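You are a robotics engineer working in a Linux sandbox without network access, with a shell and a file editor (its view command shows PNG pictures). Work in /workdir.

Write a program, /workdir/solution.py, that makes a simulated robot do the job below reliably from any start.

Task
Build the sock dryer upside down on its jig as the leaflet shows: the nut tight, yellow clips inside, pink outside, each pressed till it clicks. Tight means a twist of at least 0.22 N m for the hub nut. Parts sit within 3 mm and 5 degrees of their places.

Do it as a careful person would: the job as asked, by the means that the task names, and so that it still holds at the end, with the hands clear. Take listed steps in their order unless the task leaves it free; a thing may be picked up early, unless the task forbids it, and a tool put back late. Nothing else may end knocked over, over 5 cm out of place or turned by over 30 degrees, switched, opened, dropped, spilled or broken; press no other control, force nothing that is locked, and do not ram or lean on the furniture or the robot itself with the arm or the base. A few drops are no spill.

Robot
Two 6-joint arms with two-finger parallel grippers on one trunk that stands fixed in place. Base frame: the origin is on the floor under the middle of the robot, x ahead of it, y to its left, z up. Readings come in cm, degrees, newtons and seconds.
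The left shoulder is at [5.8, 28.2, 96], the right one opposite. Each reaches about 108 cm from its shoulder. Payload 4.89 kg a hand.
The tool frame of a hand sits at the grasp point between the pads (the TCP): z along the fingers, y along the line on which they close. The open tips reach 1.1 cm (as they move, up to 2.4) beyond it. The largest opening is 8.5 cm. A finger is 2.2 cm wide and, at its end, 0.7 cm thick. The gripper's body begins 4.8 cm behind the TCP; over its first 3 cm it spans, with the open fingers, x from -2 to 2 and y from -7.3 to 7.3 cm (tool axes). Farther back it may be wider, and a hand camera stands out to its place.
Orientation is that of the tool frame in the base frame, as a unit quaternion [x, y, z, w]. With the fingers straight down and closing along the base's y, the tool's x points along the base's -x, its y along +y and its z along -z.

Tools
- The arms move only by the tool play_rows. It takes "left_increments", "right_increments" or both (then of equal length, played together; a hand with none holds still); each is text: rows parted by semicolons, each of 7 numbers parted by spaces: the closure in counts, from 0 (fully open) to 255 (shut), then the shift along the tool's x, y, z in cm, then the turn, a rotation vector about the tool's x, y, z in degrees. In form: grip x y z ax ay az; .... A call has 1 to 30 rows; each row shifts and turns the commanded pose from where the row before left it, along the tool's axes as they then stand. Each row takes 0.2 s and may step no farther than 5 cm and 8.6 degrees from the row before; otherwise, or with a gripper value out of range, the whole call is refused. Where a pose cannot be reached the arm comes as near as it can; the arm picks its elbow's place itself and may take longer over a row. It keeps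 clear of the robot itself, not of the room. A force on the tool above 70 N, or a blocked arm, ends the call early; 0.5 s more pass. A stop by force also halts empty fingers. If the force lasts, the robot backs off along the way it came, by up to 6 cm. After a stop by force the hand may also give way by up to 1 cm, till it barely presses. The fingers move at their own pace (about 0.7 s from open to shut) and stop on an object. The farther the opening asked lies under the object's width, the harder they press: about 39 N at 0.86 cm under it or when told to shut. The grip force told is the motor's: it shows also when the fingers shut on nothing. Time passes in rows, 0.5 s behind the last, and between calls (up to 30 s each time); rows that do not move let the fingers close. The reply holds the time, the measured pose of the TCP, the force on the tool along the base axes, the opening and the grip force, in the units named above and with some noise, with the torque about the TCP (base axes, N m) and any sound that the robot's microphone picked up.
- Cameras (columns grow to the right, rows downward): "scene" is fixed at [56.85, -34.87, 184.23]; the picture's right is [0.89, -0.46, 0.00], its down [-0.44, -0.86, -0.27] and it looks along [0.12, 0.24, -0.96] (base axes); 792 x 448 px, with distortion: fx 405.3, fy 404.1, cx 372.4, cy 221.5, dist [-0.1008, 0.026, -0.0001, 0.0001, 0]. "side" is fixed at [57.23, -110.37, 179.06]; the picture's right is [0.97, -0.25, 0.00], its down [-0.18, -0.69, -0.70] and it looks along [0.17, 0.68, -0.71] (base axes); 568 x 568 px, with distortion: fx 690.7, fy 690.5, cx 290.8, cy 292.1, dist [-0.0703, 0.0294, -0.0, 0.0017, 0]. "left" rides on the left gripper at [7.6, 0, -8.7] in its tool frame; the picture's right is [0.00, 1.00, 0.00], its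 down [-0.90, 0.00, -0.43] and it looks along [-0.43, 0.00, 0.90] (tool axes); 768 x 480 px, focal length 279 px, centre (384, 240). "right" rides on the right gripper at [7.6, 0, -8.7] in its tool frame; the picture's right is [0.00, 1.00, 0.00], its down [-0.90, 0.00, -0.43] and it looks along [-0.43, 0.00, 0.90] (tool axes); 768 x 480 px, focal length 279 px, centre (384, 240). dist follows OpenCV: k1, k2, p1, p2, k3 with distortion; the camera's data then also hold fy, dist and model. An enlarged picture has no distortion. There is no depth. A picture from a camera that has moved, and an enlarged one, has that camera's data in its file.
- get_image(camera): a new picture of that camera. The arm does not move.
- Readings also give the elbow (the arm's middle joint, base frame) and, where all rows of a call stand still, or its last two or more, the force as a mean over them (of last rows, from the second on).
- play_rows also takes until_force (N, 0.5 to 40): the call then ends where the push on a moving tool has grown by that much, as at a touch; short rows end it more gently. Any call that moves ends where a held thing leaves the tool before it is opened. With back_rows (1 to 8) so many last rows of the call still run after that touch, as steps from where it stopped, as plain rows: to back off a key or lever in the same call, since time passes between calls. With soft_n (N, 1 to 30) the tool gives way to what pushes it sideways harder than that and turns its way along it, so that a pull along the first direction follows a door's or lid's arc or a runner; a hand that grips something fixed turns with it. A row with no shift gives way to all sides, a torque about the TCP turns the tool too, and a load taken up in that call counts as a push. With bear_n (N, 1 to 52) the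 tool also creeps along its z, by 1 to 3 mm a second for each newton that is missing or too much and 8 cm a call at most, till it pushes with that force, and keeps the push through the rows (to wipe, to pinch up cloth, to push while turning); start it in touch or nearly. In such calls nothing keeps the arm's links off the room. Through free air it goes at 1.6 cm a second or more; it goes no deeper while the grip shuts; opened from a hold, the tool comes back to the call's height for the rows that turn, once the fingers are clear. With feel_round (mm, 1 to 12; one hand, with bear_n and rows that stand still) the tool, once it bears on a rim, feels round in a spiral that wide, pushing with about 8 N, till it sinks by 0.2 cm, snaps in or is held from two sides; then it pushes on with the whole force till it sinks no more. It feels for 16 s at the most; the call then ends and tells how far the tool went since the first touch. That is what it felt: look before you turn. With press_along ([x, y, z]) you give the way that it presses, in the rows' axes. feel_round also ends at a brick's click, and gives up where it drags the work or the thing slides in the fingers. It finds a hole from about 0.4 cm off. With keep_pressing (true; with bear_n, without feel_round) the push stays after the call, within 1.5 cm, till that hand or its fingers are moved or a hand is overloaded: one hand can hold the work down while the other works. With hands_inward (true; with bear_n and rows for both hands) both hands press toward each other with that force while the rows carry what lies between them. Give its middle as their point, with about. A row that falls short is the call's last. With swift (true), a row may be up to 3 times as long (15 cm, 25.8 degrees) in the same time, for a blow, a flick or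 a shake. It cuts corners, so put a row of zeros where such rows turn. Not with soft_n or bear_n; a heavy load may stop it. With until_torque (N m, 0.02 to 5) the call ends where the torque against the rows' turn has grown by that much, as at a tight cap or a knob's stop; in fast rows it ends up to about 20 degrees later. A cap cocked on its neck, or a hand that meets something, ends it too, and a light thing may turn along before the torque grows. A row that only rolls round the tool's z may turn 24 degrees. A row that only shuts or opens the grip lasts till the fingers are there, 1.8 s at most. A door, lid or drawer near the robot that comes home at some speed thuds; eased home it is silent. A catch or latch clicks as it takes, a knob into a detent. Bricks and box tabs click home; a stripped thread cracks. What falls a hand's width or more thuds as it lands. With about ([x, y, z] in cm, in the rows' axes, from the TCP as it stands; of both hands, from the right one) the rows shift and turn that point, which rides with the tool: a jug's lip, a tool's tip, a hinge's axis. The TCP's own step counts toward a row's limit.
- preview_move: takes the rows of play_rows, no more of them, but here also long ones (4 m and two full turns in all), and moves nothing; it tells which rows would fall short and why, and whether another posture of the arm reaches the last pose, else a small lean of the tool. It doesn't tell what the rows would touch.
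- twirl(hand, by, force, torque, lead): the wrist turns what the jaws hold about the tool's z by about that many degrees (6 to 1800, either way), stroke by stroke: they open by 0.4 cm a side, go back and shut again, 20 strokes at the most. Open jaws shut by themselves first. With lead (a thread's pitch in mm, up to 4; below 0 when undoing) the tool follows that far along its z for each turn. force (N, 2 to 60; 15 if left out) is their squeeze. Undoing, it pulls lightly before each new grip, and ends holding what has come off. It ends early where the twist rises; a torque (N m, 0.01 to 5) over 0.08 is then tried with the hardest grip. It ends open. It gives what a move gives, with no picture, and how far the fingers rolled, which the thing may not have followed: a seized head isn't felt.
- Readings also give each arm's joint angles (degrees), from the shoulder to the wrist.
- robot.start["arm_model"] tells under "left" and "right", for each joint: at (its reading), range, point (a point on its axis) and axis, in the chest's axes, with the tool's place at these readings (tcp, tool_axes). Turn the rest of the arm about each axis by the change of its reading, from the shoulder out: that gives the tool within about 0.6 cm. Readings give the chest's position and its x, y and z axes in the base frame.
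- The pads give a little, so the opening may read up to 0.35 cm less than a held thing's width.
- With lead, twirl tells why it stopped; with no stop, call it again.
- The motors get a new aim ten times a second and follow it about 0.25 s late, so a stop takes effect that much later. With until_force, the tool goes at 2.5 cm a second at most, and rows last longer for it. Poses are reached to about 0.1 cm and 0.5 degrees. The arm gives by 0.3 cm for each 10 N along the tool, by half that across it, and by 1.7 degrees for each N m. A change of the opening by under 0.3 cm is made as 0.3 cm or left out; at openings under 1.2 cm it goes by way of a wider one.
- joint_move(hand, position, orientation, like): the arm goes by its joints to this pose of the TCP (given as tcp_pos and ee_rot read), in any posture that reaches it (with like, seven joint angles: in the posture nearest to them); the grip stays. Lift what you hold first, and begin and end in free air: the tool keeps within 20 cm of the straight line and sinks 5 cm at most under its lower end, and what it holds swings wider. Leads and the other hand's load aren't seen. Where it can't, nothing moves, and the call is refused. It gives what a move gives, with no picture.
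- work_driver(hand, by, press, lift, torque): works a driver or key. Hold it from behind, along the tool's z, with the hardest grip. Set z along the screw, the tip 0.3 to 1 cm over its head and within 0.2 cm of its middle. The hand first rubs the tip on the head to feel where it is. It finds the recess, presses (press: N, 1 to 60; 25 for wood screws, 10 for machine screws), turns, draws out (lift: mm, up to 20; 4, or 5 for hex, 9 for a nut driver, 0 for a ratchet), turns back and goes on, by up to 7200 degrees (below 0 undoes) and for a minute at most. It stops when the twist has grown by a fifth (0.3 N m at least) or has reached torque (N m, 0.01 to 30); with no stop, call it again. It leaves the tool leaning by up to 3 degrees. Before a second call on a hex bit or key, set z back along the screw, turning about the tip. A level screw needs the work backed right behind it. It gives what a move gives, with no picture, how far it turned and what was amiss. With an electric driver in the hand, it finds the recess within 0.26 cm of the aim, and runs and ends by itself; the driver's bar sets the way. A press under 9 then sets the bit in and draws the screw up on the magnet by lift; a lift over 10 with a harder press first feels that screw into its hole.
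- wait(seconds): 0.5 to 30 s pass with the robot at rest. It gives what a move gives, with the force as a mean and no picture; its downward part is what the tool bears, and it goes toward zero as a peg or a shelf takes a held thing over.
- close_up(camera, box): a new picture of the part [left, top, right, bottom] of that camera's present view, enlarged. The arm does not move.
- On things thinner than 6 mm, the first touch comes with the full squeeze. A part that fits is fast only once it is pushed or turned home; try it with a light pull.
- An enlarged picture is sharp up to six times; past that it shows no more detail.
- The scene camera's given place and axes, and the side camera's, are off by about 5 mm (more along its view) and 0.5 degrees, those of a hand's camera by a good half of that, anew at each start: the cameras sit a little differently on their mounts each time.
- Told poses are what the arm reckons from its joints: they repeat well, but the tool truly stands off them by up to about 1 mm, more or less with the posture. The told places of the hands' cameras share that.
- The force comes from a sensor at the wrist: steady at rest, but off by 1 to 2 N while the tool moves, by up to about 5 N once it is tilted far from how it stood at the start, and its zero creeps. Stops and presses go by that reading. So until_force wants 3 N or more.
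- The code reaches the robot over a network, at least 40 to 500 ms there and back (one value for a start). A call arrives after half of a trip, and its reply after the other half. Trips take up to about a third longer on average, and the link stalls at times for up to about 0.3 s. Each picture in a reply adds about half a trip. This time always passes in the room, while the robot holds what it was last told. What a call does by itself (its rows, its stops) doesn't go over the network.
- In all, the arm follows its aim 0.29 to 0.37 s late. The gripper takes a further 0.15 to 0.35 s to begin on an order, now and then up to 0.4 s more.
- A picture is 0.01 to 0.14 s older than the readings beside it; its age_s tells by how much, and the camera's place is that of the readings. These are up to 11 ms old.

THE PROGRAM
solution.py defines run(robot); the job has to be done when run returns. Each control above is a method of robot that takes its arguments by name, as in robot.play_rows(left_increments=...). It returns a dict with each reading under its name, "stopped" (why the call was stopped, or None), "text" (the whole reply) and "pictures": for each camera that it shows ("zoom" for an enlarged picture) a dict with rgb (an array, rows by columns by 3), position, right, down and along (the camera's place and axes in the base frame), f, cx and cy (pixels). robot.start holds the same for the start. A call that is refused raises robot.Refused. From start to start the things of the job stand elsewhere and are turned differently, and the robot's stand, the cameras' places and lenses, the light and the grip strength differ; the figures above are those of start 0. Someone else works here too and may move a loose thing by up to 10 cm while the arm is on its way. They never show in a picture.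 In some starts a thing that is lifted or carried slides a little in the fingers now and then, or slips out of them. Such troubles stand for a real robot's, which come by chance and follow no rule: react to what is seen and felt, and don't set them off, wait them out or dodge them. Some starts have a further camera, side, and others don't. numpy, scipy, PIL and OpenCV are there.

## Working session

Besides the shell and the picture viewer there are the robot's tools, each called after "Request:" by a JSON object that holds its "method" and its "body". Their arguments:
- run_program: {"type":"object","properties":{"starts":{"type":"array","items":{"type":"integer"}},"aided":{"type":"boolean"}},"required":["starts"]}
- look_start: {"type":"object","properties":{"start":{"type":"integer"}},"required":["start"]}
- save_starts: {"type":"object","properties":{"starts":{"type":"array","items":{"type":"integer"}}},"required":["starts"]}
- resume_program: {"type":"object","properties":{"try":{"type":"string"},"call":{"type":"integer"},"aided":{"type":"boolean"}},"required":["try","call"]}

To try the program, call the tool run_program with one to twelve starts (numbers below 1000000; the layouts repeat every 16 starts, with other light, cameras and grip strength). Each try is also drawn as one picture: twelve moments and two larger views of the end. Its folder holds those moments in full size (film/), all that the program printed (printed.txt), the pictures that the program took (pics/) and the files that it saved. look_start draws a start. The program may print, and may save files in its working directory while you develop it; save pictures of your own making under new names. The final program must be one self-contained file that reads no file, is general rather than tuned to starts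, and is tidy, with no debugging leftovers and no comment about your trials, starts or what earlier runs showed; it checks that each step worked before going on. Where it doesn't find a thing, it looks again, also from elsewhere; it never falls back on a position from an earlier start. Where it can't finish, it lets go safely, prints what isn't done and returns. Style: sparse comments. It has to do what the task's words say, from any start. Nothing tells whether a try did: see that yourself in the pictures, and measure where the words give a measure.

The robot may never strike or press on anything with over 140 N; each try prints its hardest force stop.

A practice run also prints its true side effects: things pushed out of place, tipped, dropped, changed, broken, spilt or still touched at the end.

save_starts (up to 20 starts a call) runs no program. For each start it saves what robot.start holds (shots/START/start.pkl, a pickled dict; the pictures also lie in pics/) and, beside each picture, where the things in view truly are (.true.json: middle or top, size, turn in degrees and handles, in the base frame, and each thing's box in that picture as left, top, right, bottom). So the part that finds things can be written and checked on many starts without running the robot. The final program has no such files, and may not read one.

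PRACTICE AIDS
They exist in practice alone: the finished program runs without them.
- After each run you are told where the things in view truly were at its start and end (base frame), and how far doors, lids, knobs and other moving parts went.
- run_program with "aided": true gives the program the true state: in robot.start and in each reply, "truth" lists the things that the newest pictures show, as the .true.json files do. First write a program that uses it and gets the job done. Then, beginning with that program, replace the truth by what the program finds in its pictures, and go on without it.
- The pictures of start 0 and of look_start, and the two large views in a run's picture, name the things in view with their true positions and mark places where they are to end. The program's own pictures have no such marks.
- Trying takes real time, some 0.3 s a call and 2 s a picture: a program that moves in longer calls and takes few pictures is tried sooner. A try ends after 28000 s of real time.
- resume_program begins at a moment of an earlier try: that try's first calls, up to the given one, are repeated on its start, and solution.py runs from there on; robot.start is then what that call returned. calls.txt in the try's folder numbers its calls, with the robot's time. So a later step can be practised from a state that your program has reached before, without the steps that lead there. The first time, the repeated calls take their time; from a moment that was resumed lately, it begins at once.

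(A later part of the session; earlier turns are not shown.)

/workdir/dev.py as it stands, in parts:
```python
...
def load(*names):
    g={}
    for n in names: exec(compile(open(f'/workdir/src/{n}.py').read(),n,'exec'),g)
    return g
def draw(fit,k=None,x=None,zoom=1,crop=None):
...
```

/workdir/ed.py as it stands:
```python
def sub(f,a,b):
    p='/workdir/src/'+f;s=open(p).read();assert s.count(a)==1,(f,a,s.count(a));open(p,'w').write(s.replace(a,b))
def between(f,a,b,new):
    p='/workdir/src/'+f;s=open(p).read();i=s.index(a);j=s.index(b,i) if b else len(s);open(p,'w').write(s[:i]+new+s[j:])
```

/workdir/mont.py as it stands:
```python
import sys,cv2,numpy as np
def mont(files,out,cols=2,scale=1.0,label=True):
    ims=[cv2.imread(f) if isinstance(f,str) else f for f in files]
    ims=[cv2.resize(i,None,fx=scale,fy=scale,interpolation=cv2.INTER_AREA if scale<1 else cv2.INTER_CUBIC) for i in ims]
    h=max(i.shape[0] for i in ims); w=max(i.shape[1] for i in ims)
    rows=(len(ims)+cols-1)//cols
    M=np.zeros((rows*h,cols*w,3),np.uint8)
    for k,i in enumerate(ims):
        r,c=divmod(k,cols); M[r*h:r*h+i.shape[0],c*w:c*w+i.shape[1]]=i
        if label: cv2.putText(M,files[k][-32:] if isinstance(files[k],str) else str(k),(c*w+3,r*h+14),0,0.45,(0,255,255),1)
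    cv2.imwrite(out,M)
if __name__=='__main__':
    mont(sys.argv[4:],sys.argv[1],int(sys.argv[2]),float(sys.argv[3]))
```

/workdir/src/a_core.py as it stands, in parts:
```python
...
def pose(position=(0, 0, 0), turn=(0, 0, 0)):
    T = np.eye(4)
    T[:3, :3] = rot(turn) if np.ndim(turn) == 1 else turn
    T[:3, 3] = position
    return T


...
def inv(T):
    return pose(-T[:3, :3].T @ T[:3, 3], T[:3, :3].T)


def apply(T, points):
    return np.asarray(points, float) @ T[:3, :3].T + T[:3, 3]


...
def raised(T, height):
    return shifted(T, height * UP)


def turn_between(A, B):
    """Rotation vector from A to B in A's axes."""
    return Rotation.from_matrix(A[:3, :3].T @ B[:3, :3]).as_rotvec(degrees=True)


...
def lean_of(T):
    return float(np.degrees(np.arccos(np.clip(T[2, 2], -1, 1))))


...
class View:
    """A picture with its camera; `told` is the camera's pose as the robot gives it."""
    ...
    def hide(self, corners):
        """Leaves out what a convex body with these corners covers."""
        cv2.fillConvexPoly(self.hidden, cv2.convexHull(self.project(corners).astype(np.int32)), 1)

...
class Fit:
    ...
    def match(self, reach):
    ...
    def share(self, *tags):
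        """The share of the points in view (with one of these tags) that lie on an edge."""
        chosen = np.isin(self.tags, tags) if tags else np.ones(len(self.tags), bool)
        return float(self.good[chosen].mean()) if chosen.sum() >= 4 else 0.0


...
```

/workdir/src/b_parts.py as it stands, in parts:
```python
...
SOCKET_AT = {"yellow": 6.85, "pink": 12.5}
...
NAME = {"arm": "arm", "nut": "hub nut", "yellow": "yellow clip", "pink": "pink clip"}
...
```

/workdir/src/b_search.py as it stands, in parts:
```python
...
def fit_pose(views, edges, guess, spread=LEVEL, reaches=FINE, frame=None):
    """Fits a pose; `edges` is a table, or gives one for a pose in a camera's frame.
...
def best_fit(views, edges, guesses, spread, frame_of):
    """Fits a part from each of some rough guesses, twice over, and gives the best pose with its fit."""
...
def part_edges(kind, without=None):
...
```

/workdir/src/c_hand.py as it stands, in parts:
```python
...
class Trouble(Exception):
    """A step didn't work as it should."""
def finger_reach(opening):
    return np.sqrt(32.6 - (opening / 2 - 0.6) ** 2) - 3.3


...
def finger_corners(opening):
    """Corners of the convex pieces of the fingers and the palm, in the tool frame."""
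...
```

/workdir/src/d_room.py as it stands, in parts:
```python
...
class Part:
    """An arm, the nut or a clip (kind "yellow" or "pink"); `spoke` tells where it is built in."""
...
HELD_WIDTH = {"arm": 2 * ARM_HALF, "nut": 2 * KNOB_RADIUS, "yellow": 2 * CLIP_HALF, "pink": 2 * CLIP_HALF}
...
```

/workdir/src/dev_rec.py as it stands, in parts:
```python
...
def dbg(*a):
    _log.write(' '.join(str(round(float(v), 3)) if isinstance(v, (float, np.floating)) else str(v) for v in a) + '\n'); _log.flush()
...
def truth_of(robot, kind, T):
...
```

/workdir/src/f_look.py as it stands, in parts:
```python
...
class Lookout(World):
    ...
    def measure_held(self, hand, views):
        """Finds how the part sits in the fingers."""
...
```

View /workdir/v/a.png

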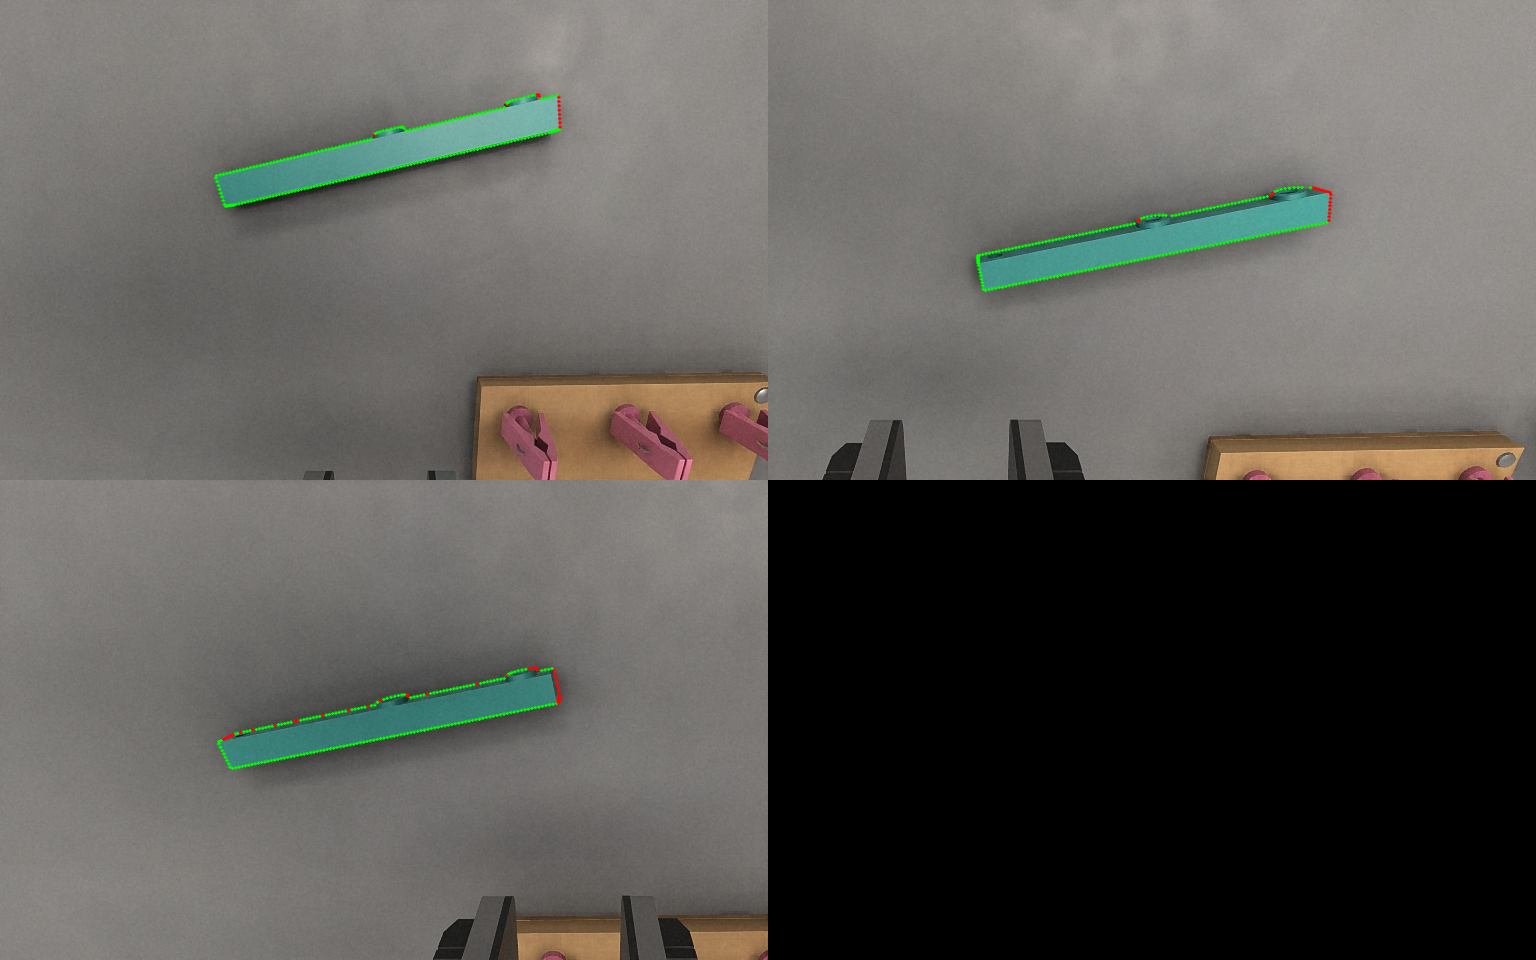

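```bash
cd /workdir; python3 - <<'F'
import re,glob,numpy as np,collections
D=collections.defaultdict(list)
for f in sorted(glob.glob('runs/01[6-9]*/log.txt')+glob.glob('runs/020*/log.txt')):
    for l in open(f):
        m=re.match(r'(held|measure) (\w+) \[(.*?)\] ([\d.]+) (\d+)',l)
        if m: D[m[1],m[2]].append((float(m[4]),int(m[5]),f[5:15],np.array(m[3].split(),float)))
for k,v in D.items():
    v.sort(key=lambda e:e[0]);s=np.array([e[0] for e in v]);print(k,len(v),np.percentile(s,[0,5,25,50,90]).round(2),'n',np.percentile([e[1] for e in v],[0,50]))
    X=np.array([e[3] for e in v]);print('    sd',X.std(0).round(2),'max',abs(X).max(0).round(2))
    for e in v[:3]: print('      ',e)
F
grep -h "^plan arm" runs/020*/log.txt runs/019*/log.txt| cut -c1-150
```

```text
('measure', 'arm') 115 [0.   0.79 0.89 0.95 1.  ] n [114. 169.]
    sd [0.06 0.05 0.01 0.01 0.01 0.29] max [0.31 0.24 0.02 0.02 0.05 2.33]
       (0.0, 173, '020_start2', array([0., 0., 0., 0., 0., 0.]))
       (0.043, 184, '020_start3', array([ 0.308,  0.051, -0.   , -0.   , -0.   , -1.6  ]))
       (0.718, 149, '017_start9', array([ 0.067, -0.004, -0.005, -0.002,  0.006, -0.065]))
('held', 'arm') 73 [0.47 0.74 0.81 0.91 1.  ] n [ 67. 159.]
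    sd [0.05 0.04 0.03 0.25 0.61 0.29] max [0.2  0.22 0.11 0.78 4.01 1.47]
       (0.474, 175, '020_start1', array([-0.071,  0.045, -0.049, -0.282,  4.007,  0.289]))
       (0.673, 199, '017_start9', array([ 0.016,  0.002, -0.008, -0.465, -0.361, -0.003]))
       (0.705, 210, '020_start1', array([ 0.011, -0.004, -0.014,  0.125, -0.041,  0.075]))
('measure', 'nut') 16 [0.47 0.59 0.78 0.83 0.95] n [67. 81.]
    sd [0.02 0.02 0.01 0.   0.01 0.21] max [0.07 0.07 0.05 0.01 0.02 0.37]
       (0.466, 88, '017_start0', array([-0.015,  0.068,  0.01 ,  0.002, -0.001, -0.334]))
       (0.629, 70, '017_start0', array([ 0.066, -0.032,  0.007,  0.   , -0.   , -0.081]))
       (0.773, 75, '020_start3', array([-0.023, -0.003,  0.009, -0.002, -0.002, -0.34 ]))
('held', 'nut') 13 [0.48 0.53 0.68 0.74 0.79] n [60. 64.]
    sd [0.03 0.03 0.01 0.1  0.12 0.  ] max [0.11 0.11 0.04 0.2  0.3  0.  ]
       (0.475, 61, '017_start9', array([ 0.002, -0.002,  0.002, -0.049, -0.033, -0.   ]))
       (0.562, 64, '020_start1', array([-0.007, -0.004,  0.015,  0.014, -0.002,  0.   ]))
       (0.672, 61, '020_start2', array([ 0.   ,  0.001,  0.003, -0.189,  0.22 , -0.   ]))
('measure', 'yellow') 100 [0.71 0.89 0.97 1.   1.  ] n [74. 76.]
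    sd [0.1  0.1  0.01 0.38 0.37 0.31] max [0.36 0.26 0.02 1.12 1.15 0.91]
       (0.707, 133, '018_start0', array([ 0.01 , -0.015,  0.016, -0.   , -0.002, -0.027]))
       (0.774, 133, '018_start0', array([ 0.067,  0.022,  0.003,  0.   , -0.   , -0.308]))
       (0.856, 118, '018_start0', array([-0.009, -0.003, -0.006, -0.002,  0.311, -0.423]))
('held', 'yellow') 33 [0.76 0.88 0.96 1.   1.  ] n [20. 28.]
    sd [0.04 0.03 0.01 0.11 0.42 0.09] max [0.09 0.07 0.04 0.3  1.12 0.2 ]
       (0.761, 113, '018_start0', array([-0.056, -0.001, -0.039, -0.012,  0.043,  0.04 ]))
       (0.875, 24, '020_start1', array([-0.008, -0.004, -0.001,  0.068,  0.769,  0.011]))
       (0.885, 26, '020_start1', array([-0.034, -0.005, -0.01 ,  0.05 ,  0.167,  0.051]))
('measure', 'pink') 127 [0.41 0.53 0.98 1.   1.  ] n [73. 77.]
    sd [0.16 0.16 0.   0.27 0.17 0.85] max [0.83 0.7  0.02 0.81 0.47 6.36]
       (0.408, 98, '018_start0', array([-0.15 ,  0.04 ,  0.003, -0.001, -0.001,  0.574]))
       (0.426, 108, '018_start0', array([ 0.36 , -0.263, -0.002, -0.001, -0.002,  0.153]))
       (0.453, 150, '018_start0', array([ 3.960e-01,  6.970e-01, -0.000e+00, -0.000e+00,  1.000e-03,
       -6.355e+00]))
('held', 'pink') 31 [0.53 0.8  1.   1.   1.  ] n [22. 31.]
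    sd [0.05 0.03 0.02 0.13 0.43 0.13] max [0.1  0.06 0.05 0.35 1.5  0.59]
       (0.527, 55, '020_start1', array([-0.024,  0.06 , -0.005, -0.053,  0.071,  0.243]))
       (0.739, 115, '018_start0', array([ 0.099, -0.017,  0.034, -0.354, -0.291,  0.591]))
       (0.862, 29, '018_start0', array([-0.098, -0.01 , -0.038,  0.026, -0.757, -0.032]))
plan arm 2.231 right (array([4.   , 0.   , 2.559]), array([-1.,  0.,  0.]), array([ 0.,  0., -1.]), array([83.241, -1.245, 75.596]), -90)
plan arm 4.672 right (array([4.   , 0.   , 2.559]), array([ 1., -0.,  0.]), array([ 0.,  0., -1.]), array([81.25 , -0.094, 75.596]), -150)
plan arm 6.573 right (array([5.163, 0.   , 2.702]), array([-0.766,  0.   ,  0.643]), array([-0.643,  0.   , -0.766]), array([81.252,  2.206, 75.597]),
plan arm 2.057 left (array([4.   , 0.   , 2.559]), array([-1.,  0.,  0.]), array([ 0.,  0., -1.]), array([83.262,  3.343, 75.596]), 90)
plan arm 3.052 left (array([4.   , 0.   , 2.559]), array([-1.,  0.,  0.]), array([ 0.,  0., -1.]), array([83.262,  3.343, 75.596]), 90)
plan arm 9.604 left (array([4.   , 0.376, 2.901]), array([-1.,  0.,  0.]), array([ 0.   , -0.208, -0.978]), array([85.253,  2.191, 75.596]), 30)
plan arm 4.209 left (array([10.014, -0.   ,  2.713]), array([ 0.985, -0.   , -0.174]), array([-0.174,  0.   , -0.985]), array([90.309, 56.537, 74.001]
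plan arm 6.197 left (array([5.686, 0.   , 2.713]), array([-0.985,  0.   , -0.174]), array([ 0.174,  0.   , -0.985]), array([85.251, -0.109, 75.596]), 
plan arm 2.471 right (array([4.   , 0.   , 2.559]), array([-1.,  0.,  0.]), array([ 0.,  0., -1.]), array([ 76.239, -15.218,  75.604]), -150)
plan arm 4.338 right (array([4.   , 0.   , 2.559]), array([-1.,  0.,  0.]), array([ 0.,  0., -1.]), array([ 78.23 , -16.368,  75.605]), -90)
plan arm 5.706 right (array([6.   , 0.   , 2.559]), array([-1.,  0.,  0.]), array([ 0.,  0., -1.]), array([ 80.223, -12.919,  75.605]), 30)
plan arm 5.386 right (array([4.   , 0.   , 2.559]), array([-1.,  0.,  0.]), array([ 0.,  0., -1.]), array([ 80.222, -15.219,  75.605]), -30)
plan arm 2.119 left (array([4.   , 0.   , 2.559]), array([-1.,  0.,  0.]), array([ 0.,  0., -1.]), array([ 78.406, -11.591,  75.604]), 90)
plan arm 5.205 right (array([4.   , 0.   , 2.559]), array([-1.,  0.,  0.]), array([ 0.,  0., -1.]), array([ 76.239, -12.918,  75.604]), 150)
plan arm 6.426 left (array([5.381, 0.   , 2.79 ]), array([-0.94 ,  0.   , -0.342]), array([ 0.342,  0.   , -0.94 ]), array([ 80.4  , -12.737,  75.605]
plan arm 2.363 right (array([4.   , 0.   , 2.559]), array([-1.,  0.,  0.]), array([ 0.,  0., -1.]), array([83.261, -6.219, 75.605]), -90)
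plan arm 4.029 right (array([4.   , 0.   , 2.559]), array([ 1., -0.,  0.]), array([ 0.,  0., -1.]), array([83.261, -6.219, 75.605]), -90)
plan arm 4.794 right (array([10.014,  0.   ,  2.713]), array([-0.985,  0.   ,  0.174]), array([-0.174,  0.   , -0.985]), array([81.269, -5.067, 75.605
plan arm 6.323 right (array([3.381, 0.   , 2.79 ]), array([ 0.94 , -0.   ,  0.342]), array([ 0.342, -0.   , -0.94 ]), array([83.263, -1.619, 75.605]),
plan arm 2.591 left (array([4.   , 0.   , 2.559]), array([ 1., -0.,  0.]), array([ 0.,  0., -1.]), array([81.264, -2.874, 75.605]), 150)
plan arm 5.397 left (array([3.686, 0.   , 2.713]), array([-0.985,  0.   , -0.174]), array([ 0.174,  0.   , -0.985]), array([85.247, -2.871, 75.605]), 
plan arm 14.575 left (array([3.381, 0.525, 3.248]), array([-0.94 , -0.106, -0.325]), array([ 0.342, -0.29 , -0.894]), array([85.249, -5.171, 75.605]),
plan arm 3.081 right (array([4.   , 0.   , 2.559]), array([-1.,  0.,  0.]), array([ 0.,  0., -1.]), array([76.212,  2.135, 75.593]), 150)
plan arm 4.451 right (array([4.   , 0.   , 2.559]), array([-1.,  0.,  0.]), array([ 0.,  0., -1.]), array([78.21 , -1.312, 75.593]), -90)
plan arm 2.654 right (array([4.   , 0.   , 2.559]), array([-1.,  0.,  0.]), array([ 0.,  0., -1.]), array([78.21 , -1.312, 75.593]), -90)
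plan arm 1.938 left (array([4.   , 0.   , 2.559]), array([-1.,  0.,  0.]), array([ 0.,  0., -1.]), array([78.378,  3.255, 75.593]), 90)
plan arm 3.47 left (array([4.   , 0.   , 2.559]), array([-1.,  0.,  0.]), array([ 0.,  0., -1.]), array([76.388, -0.196, 75.593]), -150)
plan arm 4.974 left (array([4.   , 0.   , 2.559]), array([-1.,  0.,  0.]), array([ 0.,  0., -1.]), array([76.388, -0.196, 75.593]), -150)
plan arm 4.295 left (array([9.7  , 0.   , 2.559]), array([-1.,  0.,  0.]), array([ 0.,  0., -1.]), array([80.37 ,  2.106, 75.592]), 30)
```

```bash
cd /workdir; grep -v '^   #' runs/020_start3/log.txt | grep -A9 "plan arm 14.575" | cut -c1-200;  grep -v '^   #' runs/019_start9/log.txt | grep -A9 "plan arm 9.604" | cut -c1-200; grep -B12 -A16 "held pink.* 0.527" runs/020_start1/log.txt | cut -c1-220; grep -B4 -A22 "held arm.* 0.474" runs/020_start1/log.txt | cut -c1-220
```

```text
plan arm 14.575 left (array([3.381, 0.525, 3.248]), array([-0.94 , -0.106, -0.325]), array([ 0.342, -0.29 , -0.894]), array([85.249, -5.171, 75.605]), -30)
measure arm [0.042 0.051 0.012 0.003 0.002 0.009] 0.847 190 T:est-true [-0.03 -0.01 -0.  ] yaw 0.2 tilt 0.0/0
measure arm [-0.016  0.022  0.012  0.011 -0.002  0.038] 0.806 232 T:est-true [-0.04  0.01  0.01] yaw 0.2 tilt 0.0/0
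held arm [ 0.012 -0.225  0.07   0.451  0.247  1.472] 0.759 199 T:est-true [ 0.01 -0.07  0.02] yaw -0.3 tilt 0.6/1
held arm [ 0.087 -0.029 -0.059  0.051 -0.433  0.239] 0.815 276 T:est-true [ 0.08 -0.02 -0.01] yaw -0.2 tilt 0.5/0
jig [-0.063  0.001  0.019 -0.029 -0.035 -0.168] [0.87, 0.2, 0.97, 0.52]
off [-0.023  0.08   1.361]
off [0.037 0.04  0.741]
stir 0.07 [0.014 0.056 0.063]
measure arm [ 0.017  0.066 -0.016  0.013  0.023  0.292] 0.79 181 T:est-true [ 0.02 -0.07  0.02] yaw 0.2 tilt 0.0/0
   #365 play_ r t 787.6 [90.46, -24.73, 85.11] F [-0.4, -0.8, 0.7] M [0.13, -0.07, 0.06] w 2.76 0.0  
   #366 close_up right
measure pink [ 0.026 -0.072  0.009 -0.608  0.025  0.114] 0.936 78 T:est-true [5.55 0.16 0.01] yaw -0.1 tilt 0.6/0
   #367 play_ r t 789.1 [90.66, -24.95, 84.72] F [0.0, -0.3, 0.5] M [0.05, -0.03, 0.02] w 2.76 0.0  
   #368 play_ r t 791.8 [90.54, -24.72, 80.4] F [-0.2, -0.4, 0.4] M [0.08, -0.06, 0.04] w 2.76 0.0 {'until_force': 5} 
   #369 close_up right
measure pink [ 0.023  0.003  0.008 -0.208  0.046  0.332] 0.943 88 T:est-true [5.57 0.16 0.02] yaw 0.3 tilt 0.8/0
   #370 play_ r t 794.0 [90.54, -24.72, 80.4] F [-0.2, -0.2, 0.7] M [0.06, -0.05, 0.05] w 1.2 44.7  
   #371 play_ r t 795.3 [90.57, -24.72, 81.89] F [0.2, 0.0, 0.1] M [0.0, -0.01, -0.02] w 1.2 44.4  
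   #372 play_ r t 801.3 [96.14, 8.21, 83.78] F [-1.2, -0.4, 0.0] M [0.1, -0.07, -0.01] w 1.2 44.9  
   #373 get_image right
   #374 close_up right
held pink [-0.024  0.06  -0.005 -0.053  0.071  0.243] 0.527 55 T:est-true [11.18 33.38  3.43] yaw -60.9 tilt 0.3/0
base [-0.     0.019  0.001 -0.    -0.001  0.611] [1.0, 0.0, 0.0] 10
   #375 play_ r t 803.3 [96.06, 8.28, 83.26] F [-1.0, -0.3, 0.1] M [0.11, -0.03, -0.01] w 1.2 44.5  
   #376 play_ r t 804.6 [96.0, 8.42, 83.03] F [-1.1, -0.5, -0.1] M [0.13, -0.05, 0.0] w 1.2 44.7  
off [-0.03   0.052  1.267]
   #377 play_ r t 806.4 [96.02, 8.39, 82.82] F [-0.6, -0.1, 1.1] M [0.09, 0.01, 0.01] w 1.2 45.2 {'until_force': 6} ["stopped in row 6 (right hand): the force on the tool changed by as much as was asked; the commanded po
off [0.027 0.053 1.058]
   #378 play_ r t 810.3 [96.02, 8.27, 82.7] F [-0.8, -1.0, 2.8] M [0.04, -0.04, -0.01] w 1.2 44.6 {'bear_n': 4, 'press_along': [0.577, -0.004, 0.817]} 
stir 0.07 [ 0.007 -0.133  0.937]
   #379 play_ r t 814.2 [95.98, 8.31, 81.92] F [-3.8, -2.4, 2.4] M [0.02, 0.11, 0.01] w 1.2 44.4 {'bear_n': 4, 'press_along': [0.57, 0.004, 0.822]} 
stir 0.13 [-0.084 -0.042  0.158]
   #380 play_ r t 815.5 [95.96, 8.31, 81.9] F [-4.3, -2.9, 9.8] M [-0.06, 0.14, 0.0] w 1.2 45.0  
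   #381 play_ r t 816.8 [95.9, 8.29, 81.8] F [-5.2, -2.6, 15.7] M [0.0, 0.12, 0.0] w 1.2 44.9  ['heard: snap']
pressed [-4.1 -2.1 15.8] 0.12 heard: snap
   #382 play_ r t 818.1 [95.91, 8.28, 81.8] F [-1.9, -0.9, 4.2] M [0.1, -0.06, 0.01] w 1.2 44.2  
   #383 play_ r t 820.2 [95.89, 8.28, 81.8] F [-0.6, 0.4, 0.1] M [0.03, 0.0, -0.03] w 2.76 0.1  
   #384 play_ r t 822.1 [95.91, 8.32, 86.28] F [-0.8, -0.1, -0.3] M [0.09, -0.04, -0.04] w 2.76 0.0  
held arm [-0.018 -0.021  0.034  0.141  0.103  0.064] 1.0 109 T:est-true [-0.05  0.01  0.05] yaw -0.4 tilt 0.2/0
   #94 play_ l t 177.1 [83.31, 7.43, 80.73] F [-0.6, 0.2, -0.1] M [-0.03, -0.1, 0.01] w 1.4 44.8  
   #95 get_image left
   #96 close_up left
held arm [-0.071  0.045 -0.049 -0.282  4.007  0.289] 0.474 175 T:est-true [-0.06 -0.02  0.91] yaw 0.2 tilt 4.2/9
jig [-0.049  0.021  0.014  0.01  -0.073 -0.28 ] [0.88, 0.36, 0.76, 0.42]
   #97 play_ l t 179.2 [83.29, 7.4, 79.77] F [-0.5, -0.4, -0.2] M [0.06, -0.07, 0.01] w 1.4 44.7  
   #98 play_ l t 180.5 [83.28, 7.33, 79.64] F [-0.4, 0.7, 2.0] M [0.31, -0.13, -0.04] w 1.4 44.6  
off [0.002 0.009 1.452]
   #99 play_ l t 182.7 [83.32, 7.24, 78.92] F [-1.2, -0.1, 1.6] M [0.05, -0.01, -0.04] w 1.4 44.9 {'until_force': 6} ["stopped in row 8 (left hand): the force on the tool changed by as much as was asked; the commanded po
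off [ 0.033 -0.106  0.772]
   #100 play_ l t 185.3 [83.22, 7.45, 79.19] F [0.0, -0.5, 2.4] M [0.03, -0.03, -0.01] w 0.0 36.0 {'bear_n': 4, 'press_along': [0.069, -0.01, 0.998]} ['stopped in row 10 (left hand): the held thing left the tool; the com
TROUBLE the arm slipped out
   #101 wait r t 186.5 [39.88, -37.99, 104.01] F [0.3, -0.1, 0.0] M [0.01, 0.05, 0.0] w 2.36 0.0 {'seconds': 0.5} 
checkpoint 101
   #102 play_ l t 191.2 [86.34, 8.65, 88.98] F [-1.1, -0.7, 0.0] M [0.11, -0.15, 0.0] w 2.4 0.1  
   #103 get_image left
spots arm [83.182  9.957 74.   ] [array([83.427,  9.664, 75.5  ])]
   #104 play_ l t 193.5 [87.87, 7.79, 92.36] F [-1.6, -0.8, 0.1] M [0.1, -0.22, 0.05] w 2.4 0.1  
   #105 close_up left
   #106 play_ l t 195.9 [82.14, 1.49, 90.49] F [-0.6, -0.7, -0.1] M [0.1, -0.1, 0.01] w 2.4 0.0  
   #107 close_up left
   #108 play_ l t 198.4 [88.42, 16.34, 90.5] F [-0.5, -0.6, -0.4] M [0.09, -0.1, 0.0] w 2.4 0.0  
   #109 close_up left
inspect arm [83.427  9.664 75.5  ] (array([[-0.011, -0.998, -0.062, 83.345],
       [ 1.   , -0.011, -0.007,  3.389],
       [ 0.007, -0.062,  0.998, 75.591]]), 0.5899390243902439, 656, 'T:est-true [ 0.03 -0.02  0.03] yaw -0.4 tilt 3.6/0')
```

```bash
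cd /workdir; python3 - <<'F'
from ed import *
between('f_look.py','    def measure_held','    def measure_jig','''    def measure_held(self, hand, views):
        """Finds how the part sits in the fingers, where it may have slid or swung."""
        kind, before = hand.part.kind, hand.pose @ hand.held
        contact = hand.pose @ pose((0, 0, finger_reach(hand.width) - 0.6))
        frame = contact if kind in SOCKET_AT else pose(contact[:3, 3], before[:3, :3])
        spread = {"arm": (0.4, 0.06, 0.1, 1.5, 3, 0.7), "nut": (0.3, 0.3, 0.05, 1, 1, 0.05)}.get(kind, (0.1, 0.06, 0.08, 0.4, 2, 0.5))
        place, fit = fit_pose(views, part_edges(kind), before, spread, frame=frame)
        dbg("held", kind, fit.x, fit.share(), len(fit.good), truth_of(self.robot, kind, place))
        if fit.share() < 0.8:
            guesses = [raised(contact @ pose(turn=(0, swing, 0)) @ inv(contact) @ before, -slide)
                       for swing in range(-18, 19, 6) for slide in (0, 0.5)]
            slid, other = best_fit(views, part_edges(kind), guesses, (0.15, 0.06, 0.2, 0.5, 3, 0.5), lambda guess: contact)
            dbg("slid", other.share(), len(other.good), (inv(contact) @ slid @ inv(before) @ contact)[:3, 3], turn_between(contact, slid @ inv(before) @ contact), truth_of(self.robot, kind, slid))
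            if other.share() > fit.share() + 0.12:
                place, fit = slid, other
        if fit.share() < 0.45:
            raise Trouble(f"the {NAME[kind]} isn't in the hand as it should be")
        hand.held = inv(hand.pose) @ place

''')
F
cat > th.py <<'F'
from dev import *
from mont import mont
import re,time
from types import SimpleNamespace as NS
G=load('a_core','b_parts','b_search','c_hand','d_room','e_world','f_look');globals().update(G)
np.set_printoptions(precision=2)
G['truth_of']=lambda *a:'';G['dbg']=lambda *a:None
def cases(run):
    st=pickle.load(open(sorted(glob.glob(run+'/state_*.pkl'))[0],'rb'));start,log=pickle.load(open(run+'/log.pkl','rb'))
    n=0
    for l in open(run+'/log.txt'):
        m=re.match(r'   #(\d+)',l)
        if m:n=int(m[1])
        if l.startswith('plan'):
            side=l.split()[3];a=[np.array(x.split(','),float) for x in re.findall(r'array\(\[(.*?)\]\)',l)]
            if a: grip=pose(a[0],Rotation.from_matrix(np.array([a[1],np.cross(a[2],a[1]),a[2]]).T).as_matrix())
        m=re.match(r'held (\w+)',l)
        if m:
            h=st['hands'][side=='right'];ks=[n-1,n] if m[1]=='arm' and log[n-2][0]=='get_image' else [n]
            views=[View(list(log[k-1][2]['pictures'].values())[0],h['correction']) for k in ks]
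            T=views[0].told@inv(h['mounts'][-1])
            for v in views:
                for c in finger_corners(HELD_WIDTH[m[1]]): v.hide(apply(T,c))
            yield n,m[1],views,NS(pose=T,held=inv(grip),width=HELD_WIDTH[m[1]],part=Part(m[1],None))
if __name__=='__main__':
  L=Lookout.__new__(Lookout);L.robot=None;ims=[]
  rng=np.random.default_rng(0)
  for run in sys.argv[2:]:
    for n,kind,views,h in cases(run):
        if kind not in sys.argv[1]: continue
        nom=h.held.copy()
        try: L.measure_held(h,views)
        except Trouble: print('T')
        ref=h.held.copy();out=[]
        C=pose((0,0,1.75));print(run,n,kind,'tilt %.0f'%(180-lean_of(h.pose)),'ref',(inv(C)@ref@inv(nom)@C)[:3,3],turn_between(C,ref@inv(nom)@C),end=' | ')
        ims+=draw(fit_pose(views[-1:],part_edges(kind),h.pose@ref,[1e-3]*6,(0.06,))[1])
        for sw,sl in ((9,.3),(-9,.3),(4,.3),(-4,.5)):
            h.held=inv(h.pose)@raised(h.pose@C@pose(turn=(0,sw,0))@inv(C)@ref,sl)
            try:
                L.measure_held(h,views);e=(h.pose@h.held-h.pose@ref)[:3,3];print('%.2f/%.2f/%.1f'%(np.hypot(*e[:2]),e[2],np.linalg.norm(turn_between(ref,h.held))),end='  ')
            except Trouble: print('T',end='  ')
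        print()
  mont(ims[:12],'v/a.png',3,.8,label=False)
F
python3 th.py arm,nut runs/020_start1;  python3 th.py yellow,pink runs/020_start1
```

```text
runs/020_start1 30 arm tilt 0 ref [-0.21 -0.03 -0.05] [-0.24 -0.01 -0.01] | 0.00/0.01/0.0  0.00/0.07/0.9  0.05/0.12/0.7  0.02/0.11/0.7  
runs/020_start1 33 arm tilt 0 ref [-0.22 -0.04 -0.05] [-0.2   0.24 -0.04] | 0.00/0.01/0.0  0.00/0.01/0.0  0.01/0.06/0.8  0.00/0.01/0.0  
runs/020_start1 49 arm tilt 0 ref [-0.22 -0.04 -0.06] [-0.09  0.36 -0.03] | 0.05/0.04/0.4  0.01/0.00/0.0  0.05/0.04/0.3  0.01/0.01/0.1  
runs/020_start1 52 arm tilt 1 ref [-0.2  -0.04 -0.07] [-0.06  0.29 -0.02] | 0.00/-0.00/0.1  0.00/-0.00/0.1  0.01/-0.00/0.2  0.00/-0.00/0.1  
runs/020_start1 68 arm tilt 40 ref [-0.12 -0.04 -0.15] [ 0.56  0.34 -0.44] | 0.03/0.08/0.1  0.06/-0.04/4.7  0.05/0.07/1.0  0.01/0.06/0.8  
runs/020_start1 72 arm tilt 39 ref [-0.15 -0.04 -0.08] [ 0.59  0.64 -0.07] | 0.04/0.09/0.2  0.05/-0.04/4.2  0.05/0.08/0.8  0.10/0.08/4.7  
runs/020_start1 93 arm tilt 1 ref [ 0.04 -0.02 -0.06] [-0.07  0.1  -0.17] | 0.09/0.19/1.1  0.00/0.05/1.0  0.07/0.16/0.9  0.02/0.11/0.8  
runs/020_start1 96 arm tilt 0 ref [ 0.02 -0.02  0.65] [-0.03  8.84  0.03] | 0.02/0.04/0.2  0.01/0.04/0.7  0.02/0.04/0.1  0.00/0.00/0.1  
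runs/020_start1 120 arm tilt 4 ref [-0.09 -0.05 -0.07] [-0.37  0.44  0.02] | 0.01/0.01/0.1  0.01/0.02/0.1  0.08/0.15/0.9  0.01/0.01/0.1  
runs/020_start1 123 arm tilt 1 ref [-0.09 -0.05 -0.08] [-0.68  0.36  0.07] | 0.02/0.04/0.5  0.01/0.06/1.1  0.02/0.04/0.5  0.04/0.18/1.8  
runs/020_start1 139 arm tilt 11 ref [-0.05 -0.07 -0.06] [ 0.12 -0.36  0.21] | 0.13/0.27/1.7  0.00/0.01/0.0  0.10/0.20/1.3  0.00/0.01/0.0  
runs/020_start1 142 arm tilt 12 ref [-0.06 -0.07 -0.04] [-0.03 -0.38  0.14] | 0.02/0.05/0.4  0.00/-0.00/0.1  0.02/0.04/0.2  0.00/-0.00/0.1  
runs/020_start1 158 arm tilt 10 ref [-0.02 -0.02 -0.01] [-0.07 -0.07 -0.02] | 0.28/-0.24/3.2  0.11/-0.09/1.3  0.24/-0.18/2.6  0.09/-0.07/1.0  
runs/020_start1 172 arm tilt 10 ref [ 0.05 -0.02 -0.08] [0.16 0.42 0.08] | 0.01/0.05/0.7  0.01/0.01/1.0  0.00/0.05/0.7  0.01/0.06/0.8  
runs/020_start1 175 arm tilt 10 ref [ 0.06 -0.02 -0.06] [0.07 0.42 0.13] | 0.00/0.00/0.0  0.01/0.02/0.2  0.01/0.03/0.2  0.00/0.03/0.5  
runs/020_start1 191 nut tilt 10 ref [ 0.05 -0.02 -0.02] [-0.   0.3  0. ] | 0.02/0.07/0.7  0.02/0.07/0.7  0.02/0.07/0.7  0.14/0.48/4.1  
runs/020_start1 205 nut tilt 0 ref [ 0.07 -0.02 -0.03] [-0.09 -0.15  0.  ] | 0.01/0.02/0.2  0.01/0.02/0.1  0.01/0.02/0.2  0.03/0.21/2.3  
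runs/020_start1 207 nut tilt 0 ref [ 0.08 -0.02 -0.03] [-0.06 -0.25 -0.  ] | 0.00/-0.01/6.1  0.03/0.26/9.3  0.00/-0.00/6.1  0.00/-0.00/6.1  
runs/020_start1 249 yellow tilt 16 ref [-0.02 -0.02 -0.  ] [ 0.05  0.69 -0.01] | 0.05/-0.07/0.8  0.07/-0.10/1.1  0.06/-0.08/0.9  0.05/-0.07/0.8  
runs/020_start1 267 yellow tilt 10 ref [-0.01 -0.01 -0.  ] [ 0.08  0.55 -0.01] | 0.07/-0.12/0.9  0.04/-0.06/0.5  0.09/-0.15/1.2  0.07/-0.11/0.9  
runs/020_start1 288 yellow tilt 10 ref [-0.01 -0.02  0.  ] [ 0.    0.66 -0.02] | 0.02/-0.03/0.2  0.04/-0.06/0.5  0.02/-0.04/0.3  0.01/-0.02/0.2  
runs/020_start1 310 yellow tilt 10 ref [ 0.   -0.02  0.  ] [ 0.07 -0.19 -0.  ] | 0.14/-0.18/3.4  1.06/-0.21/20.8  0.03/-0.04/0.3  0.81/-0.08/17.3  
runs/020_start1 330 yellow tilt 11 ref [ 0.   -0.02 -0.01] [0.04 0.4  0.02] | 0.01/0.01/0.1  0.01/0.00/0.1  0.00/-0.01/0.1  0.01/-0.02/0.2  
runs/020_start1 352 yellow tilt 10 ref [-0.06 -0.02 -0.02] [ 0.06  0.26 -0.04] | 0.07/-0.11/0.9  0.04/-0.07/0.6  0.02/-0.04/0.3  0.07/-0.10/0.8  
runs/020_start1 374 pink tilt 35 ref [-0.19 -0.03 -0.06] [-0.    0.68 -0.07] | 0.63/0.13/10.4  0.66/0.11/9.8  0.63/0.12/10.2  0.62/0.12/9.9  
runs/020_start1 395 pink tilt 25 ref [-0.13 -0.04 -0.07] [ 0.29 -1.85 -0.12] | 0.03/0.04/0.8  0.02/0.02/0.5  0.35/0.34/4.9  0.01/0.01/0.3  
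runs/020_start1 418 pink tilt 25 ref [-0.27 -0.04 -0.1 ] [ 0.05 -1.83 -0.13] | 0.01/-0.02/0.4  0.02/-0.02/0.5  0.01/-0.02/0.5  0.00/0.00/0.1  
runs/020_start1 439 pink tilt 11 ref [-0.04 -0.04 -0.03] [ 0.1   0.11 -0.04] | 0.02/0.03/0.2  0.04/0.06/0.4  0.06/0.09/0.7  0.05/0.08/0.6  
runs/020_start1 459 pink tilt 11 ref [-0.   -0.04 -0.  ] [ 0.02  0.   -0.04] | 0.55/-0.15/7.6  0.00/-0.01/0.1  0.53/-0.18/7.9  0.04/0.07/0.5  
runs/020_start1 481 pink tilt 10 ref [-0.13 -0.04 -0.07] [ 0.14 -0.15 -0.01] | 0.51/-0.26/9.3  0.52/-0.24/9.2  0.51/-0.26/9.4  0.06/0.09/0.7  
```

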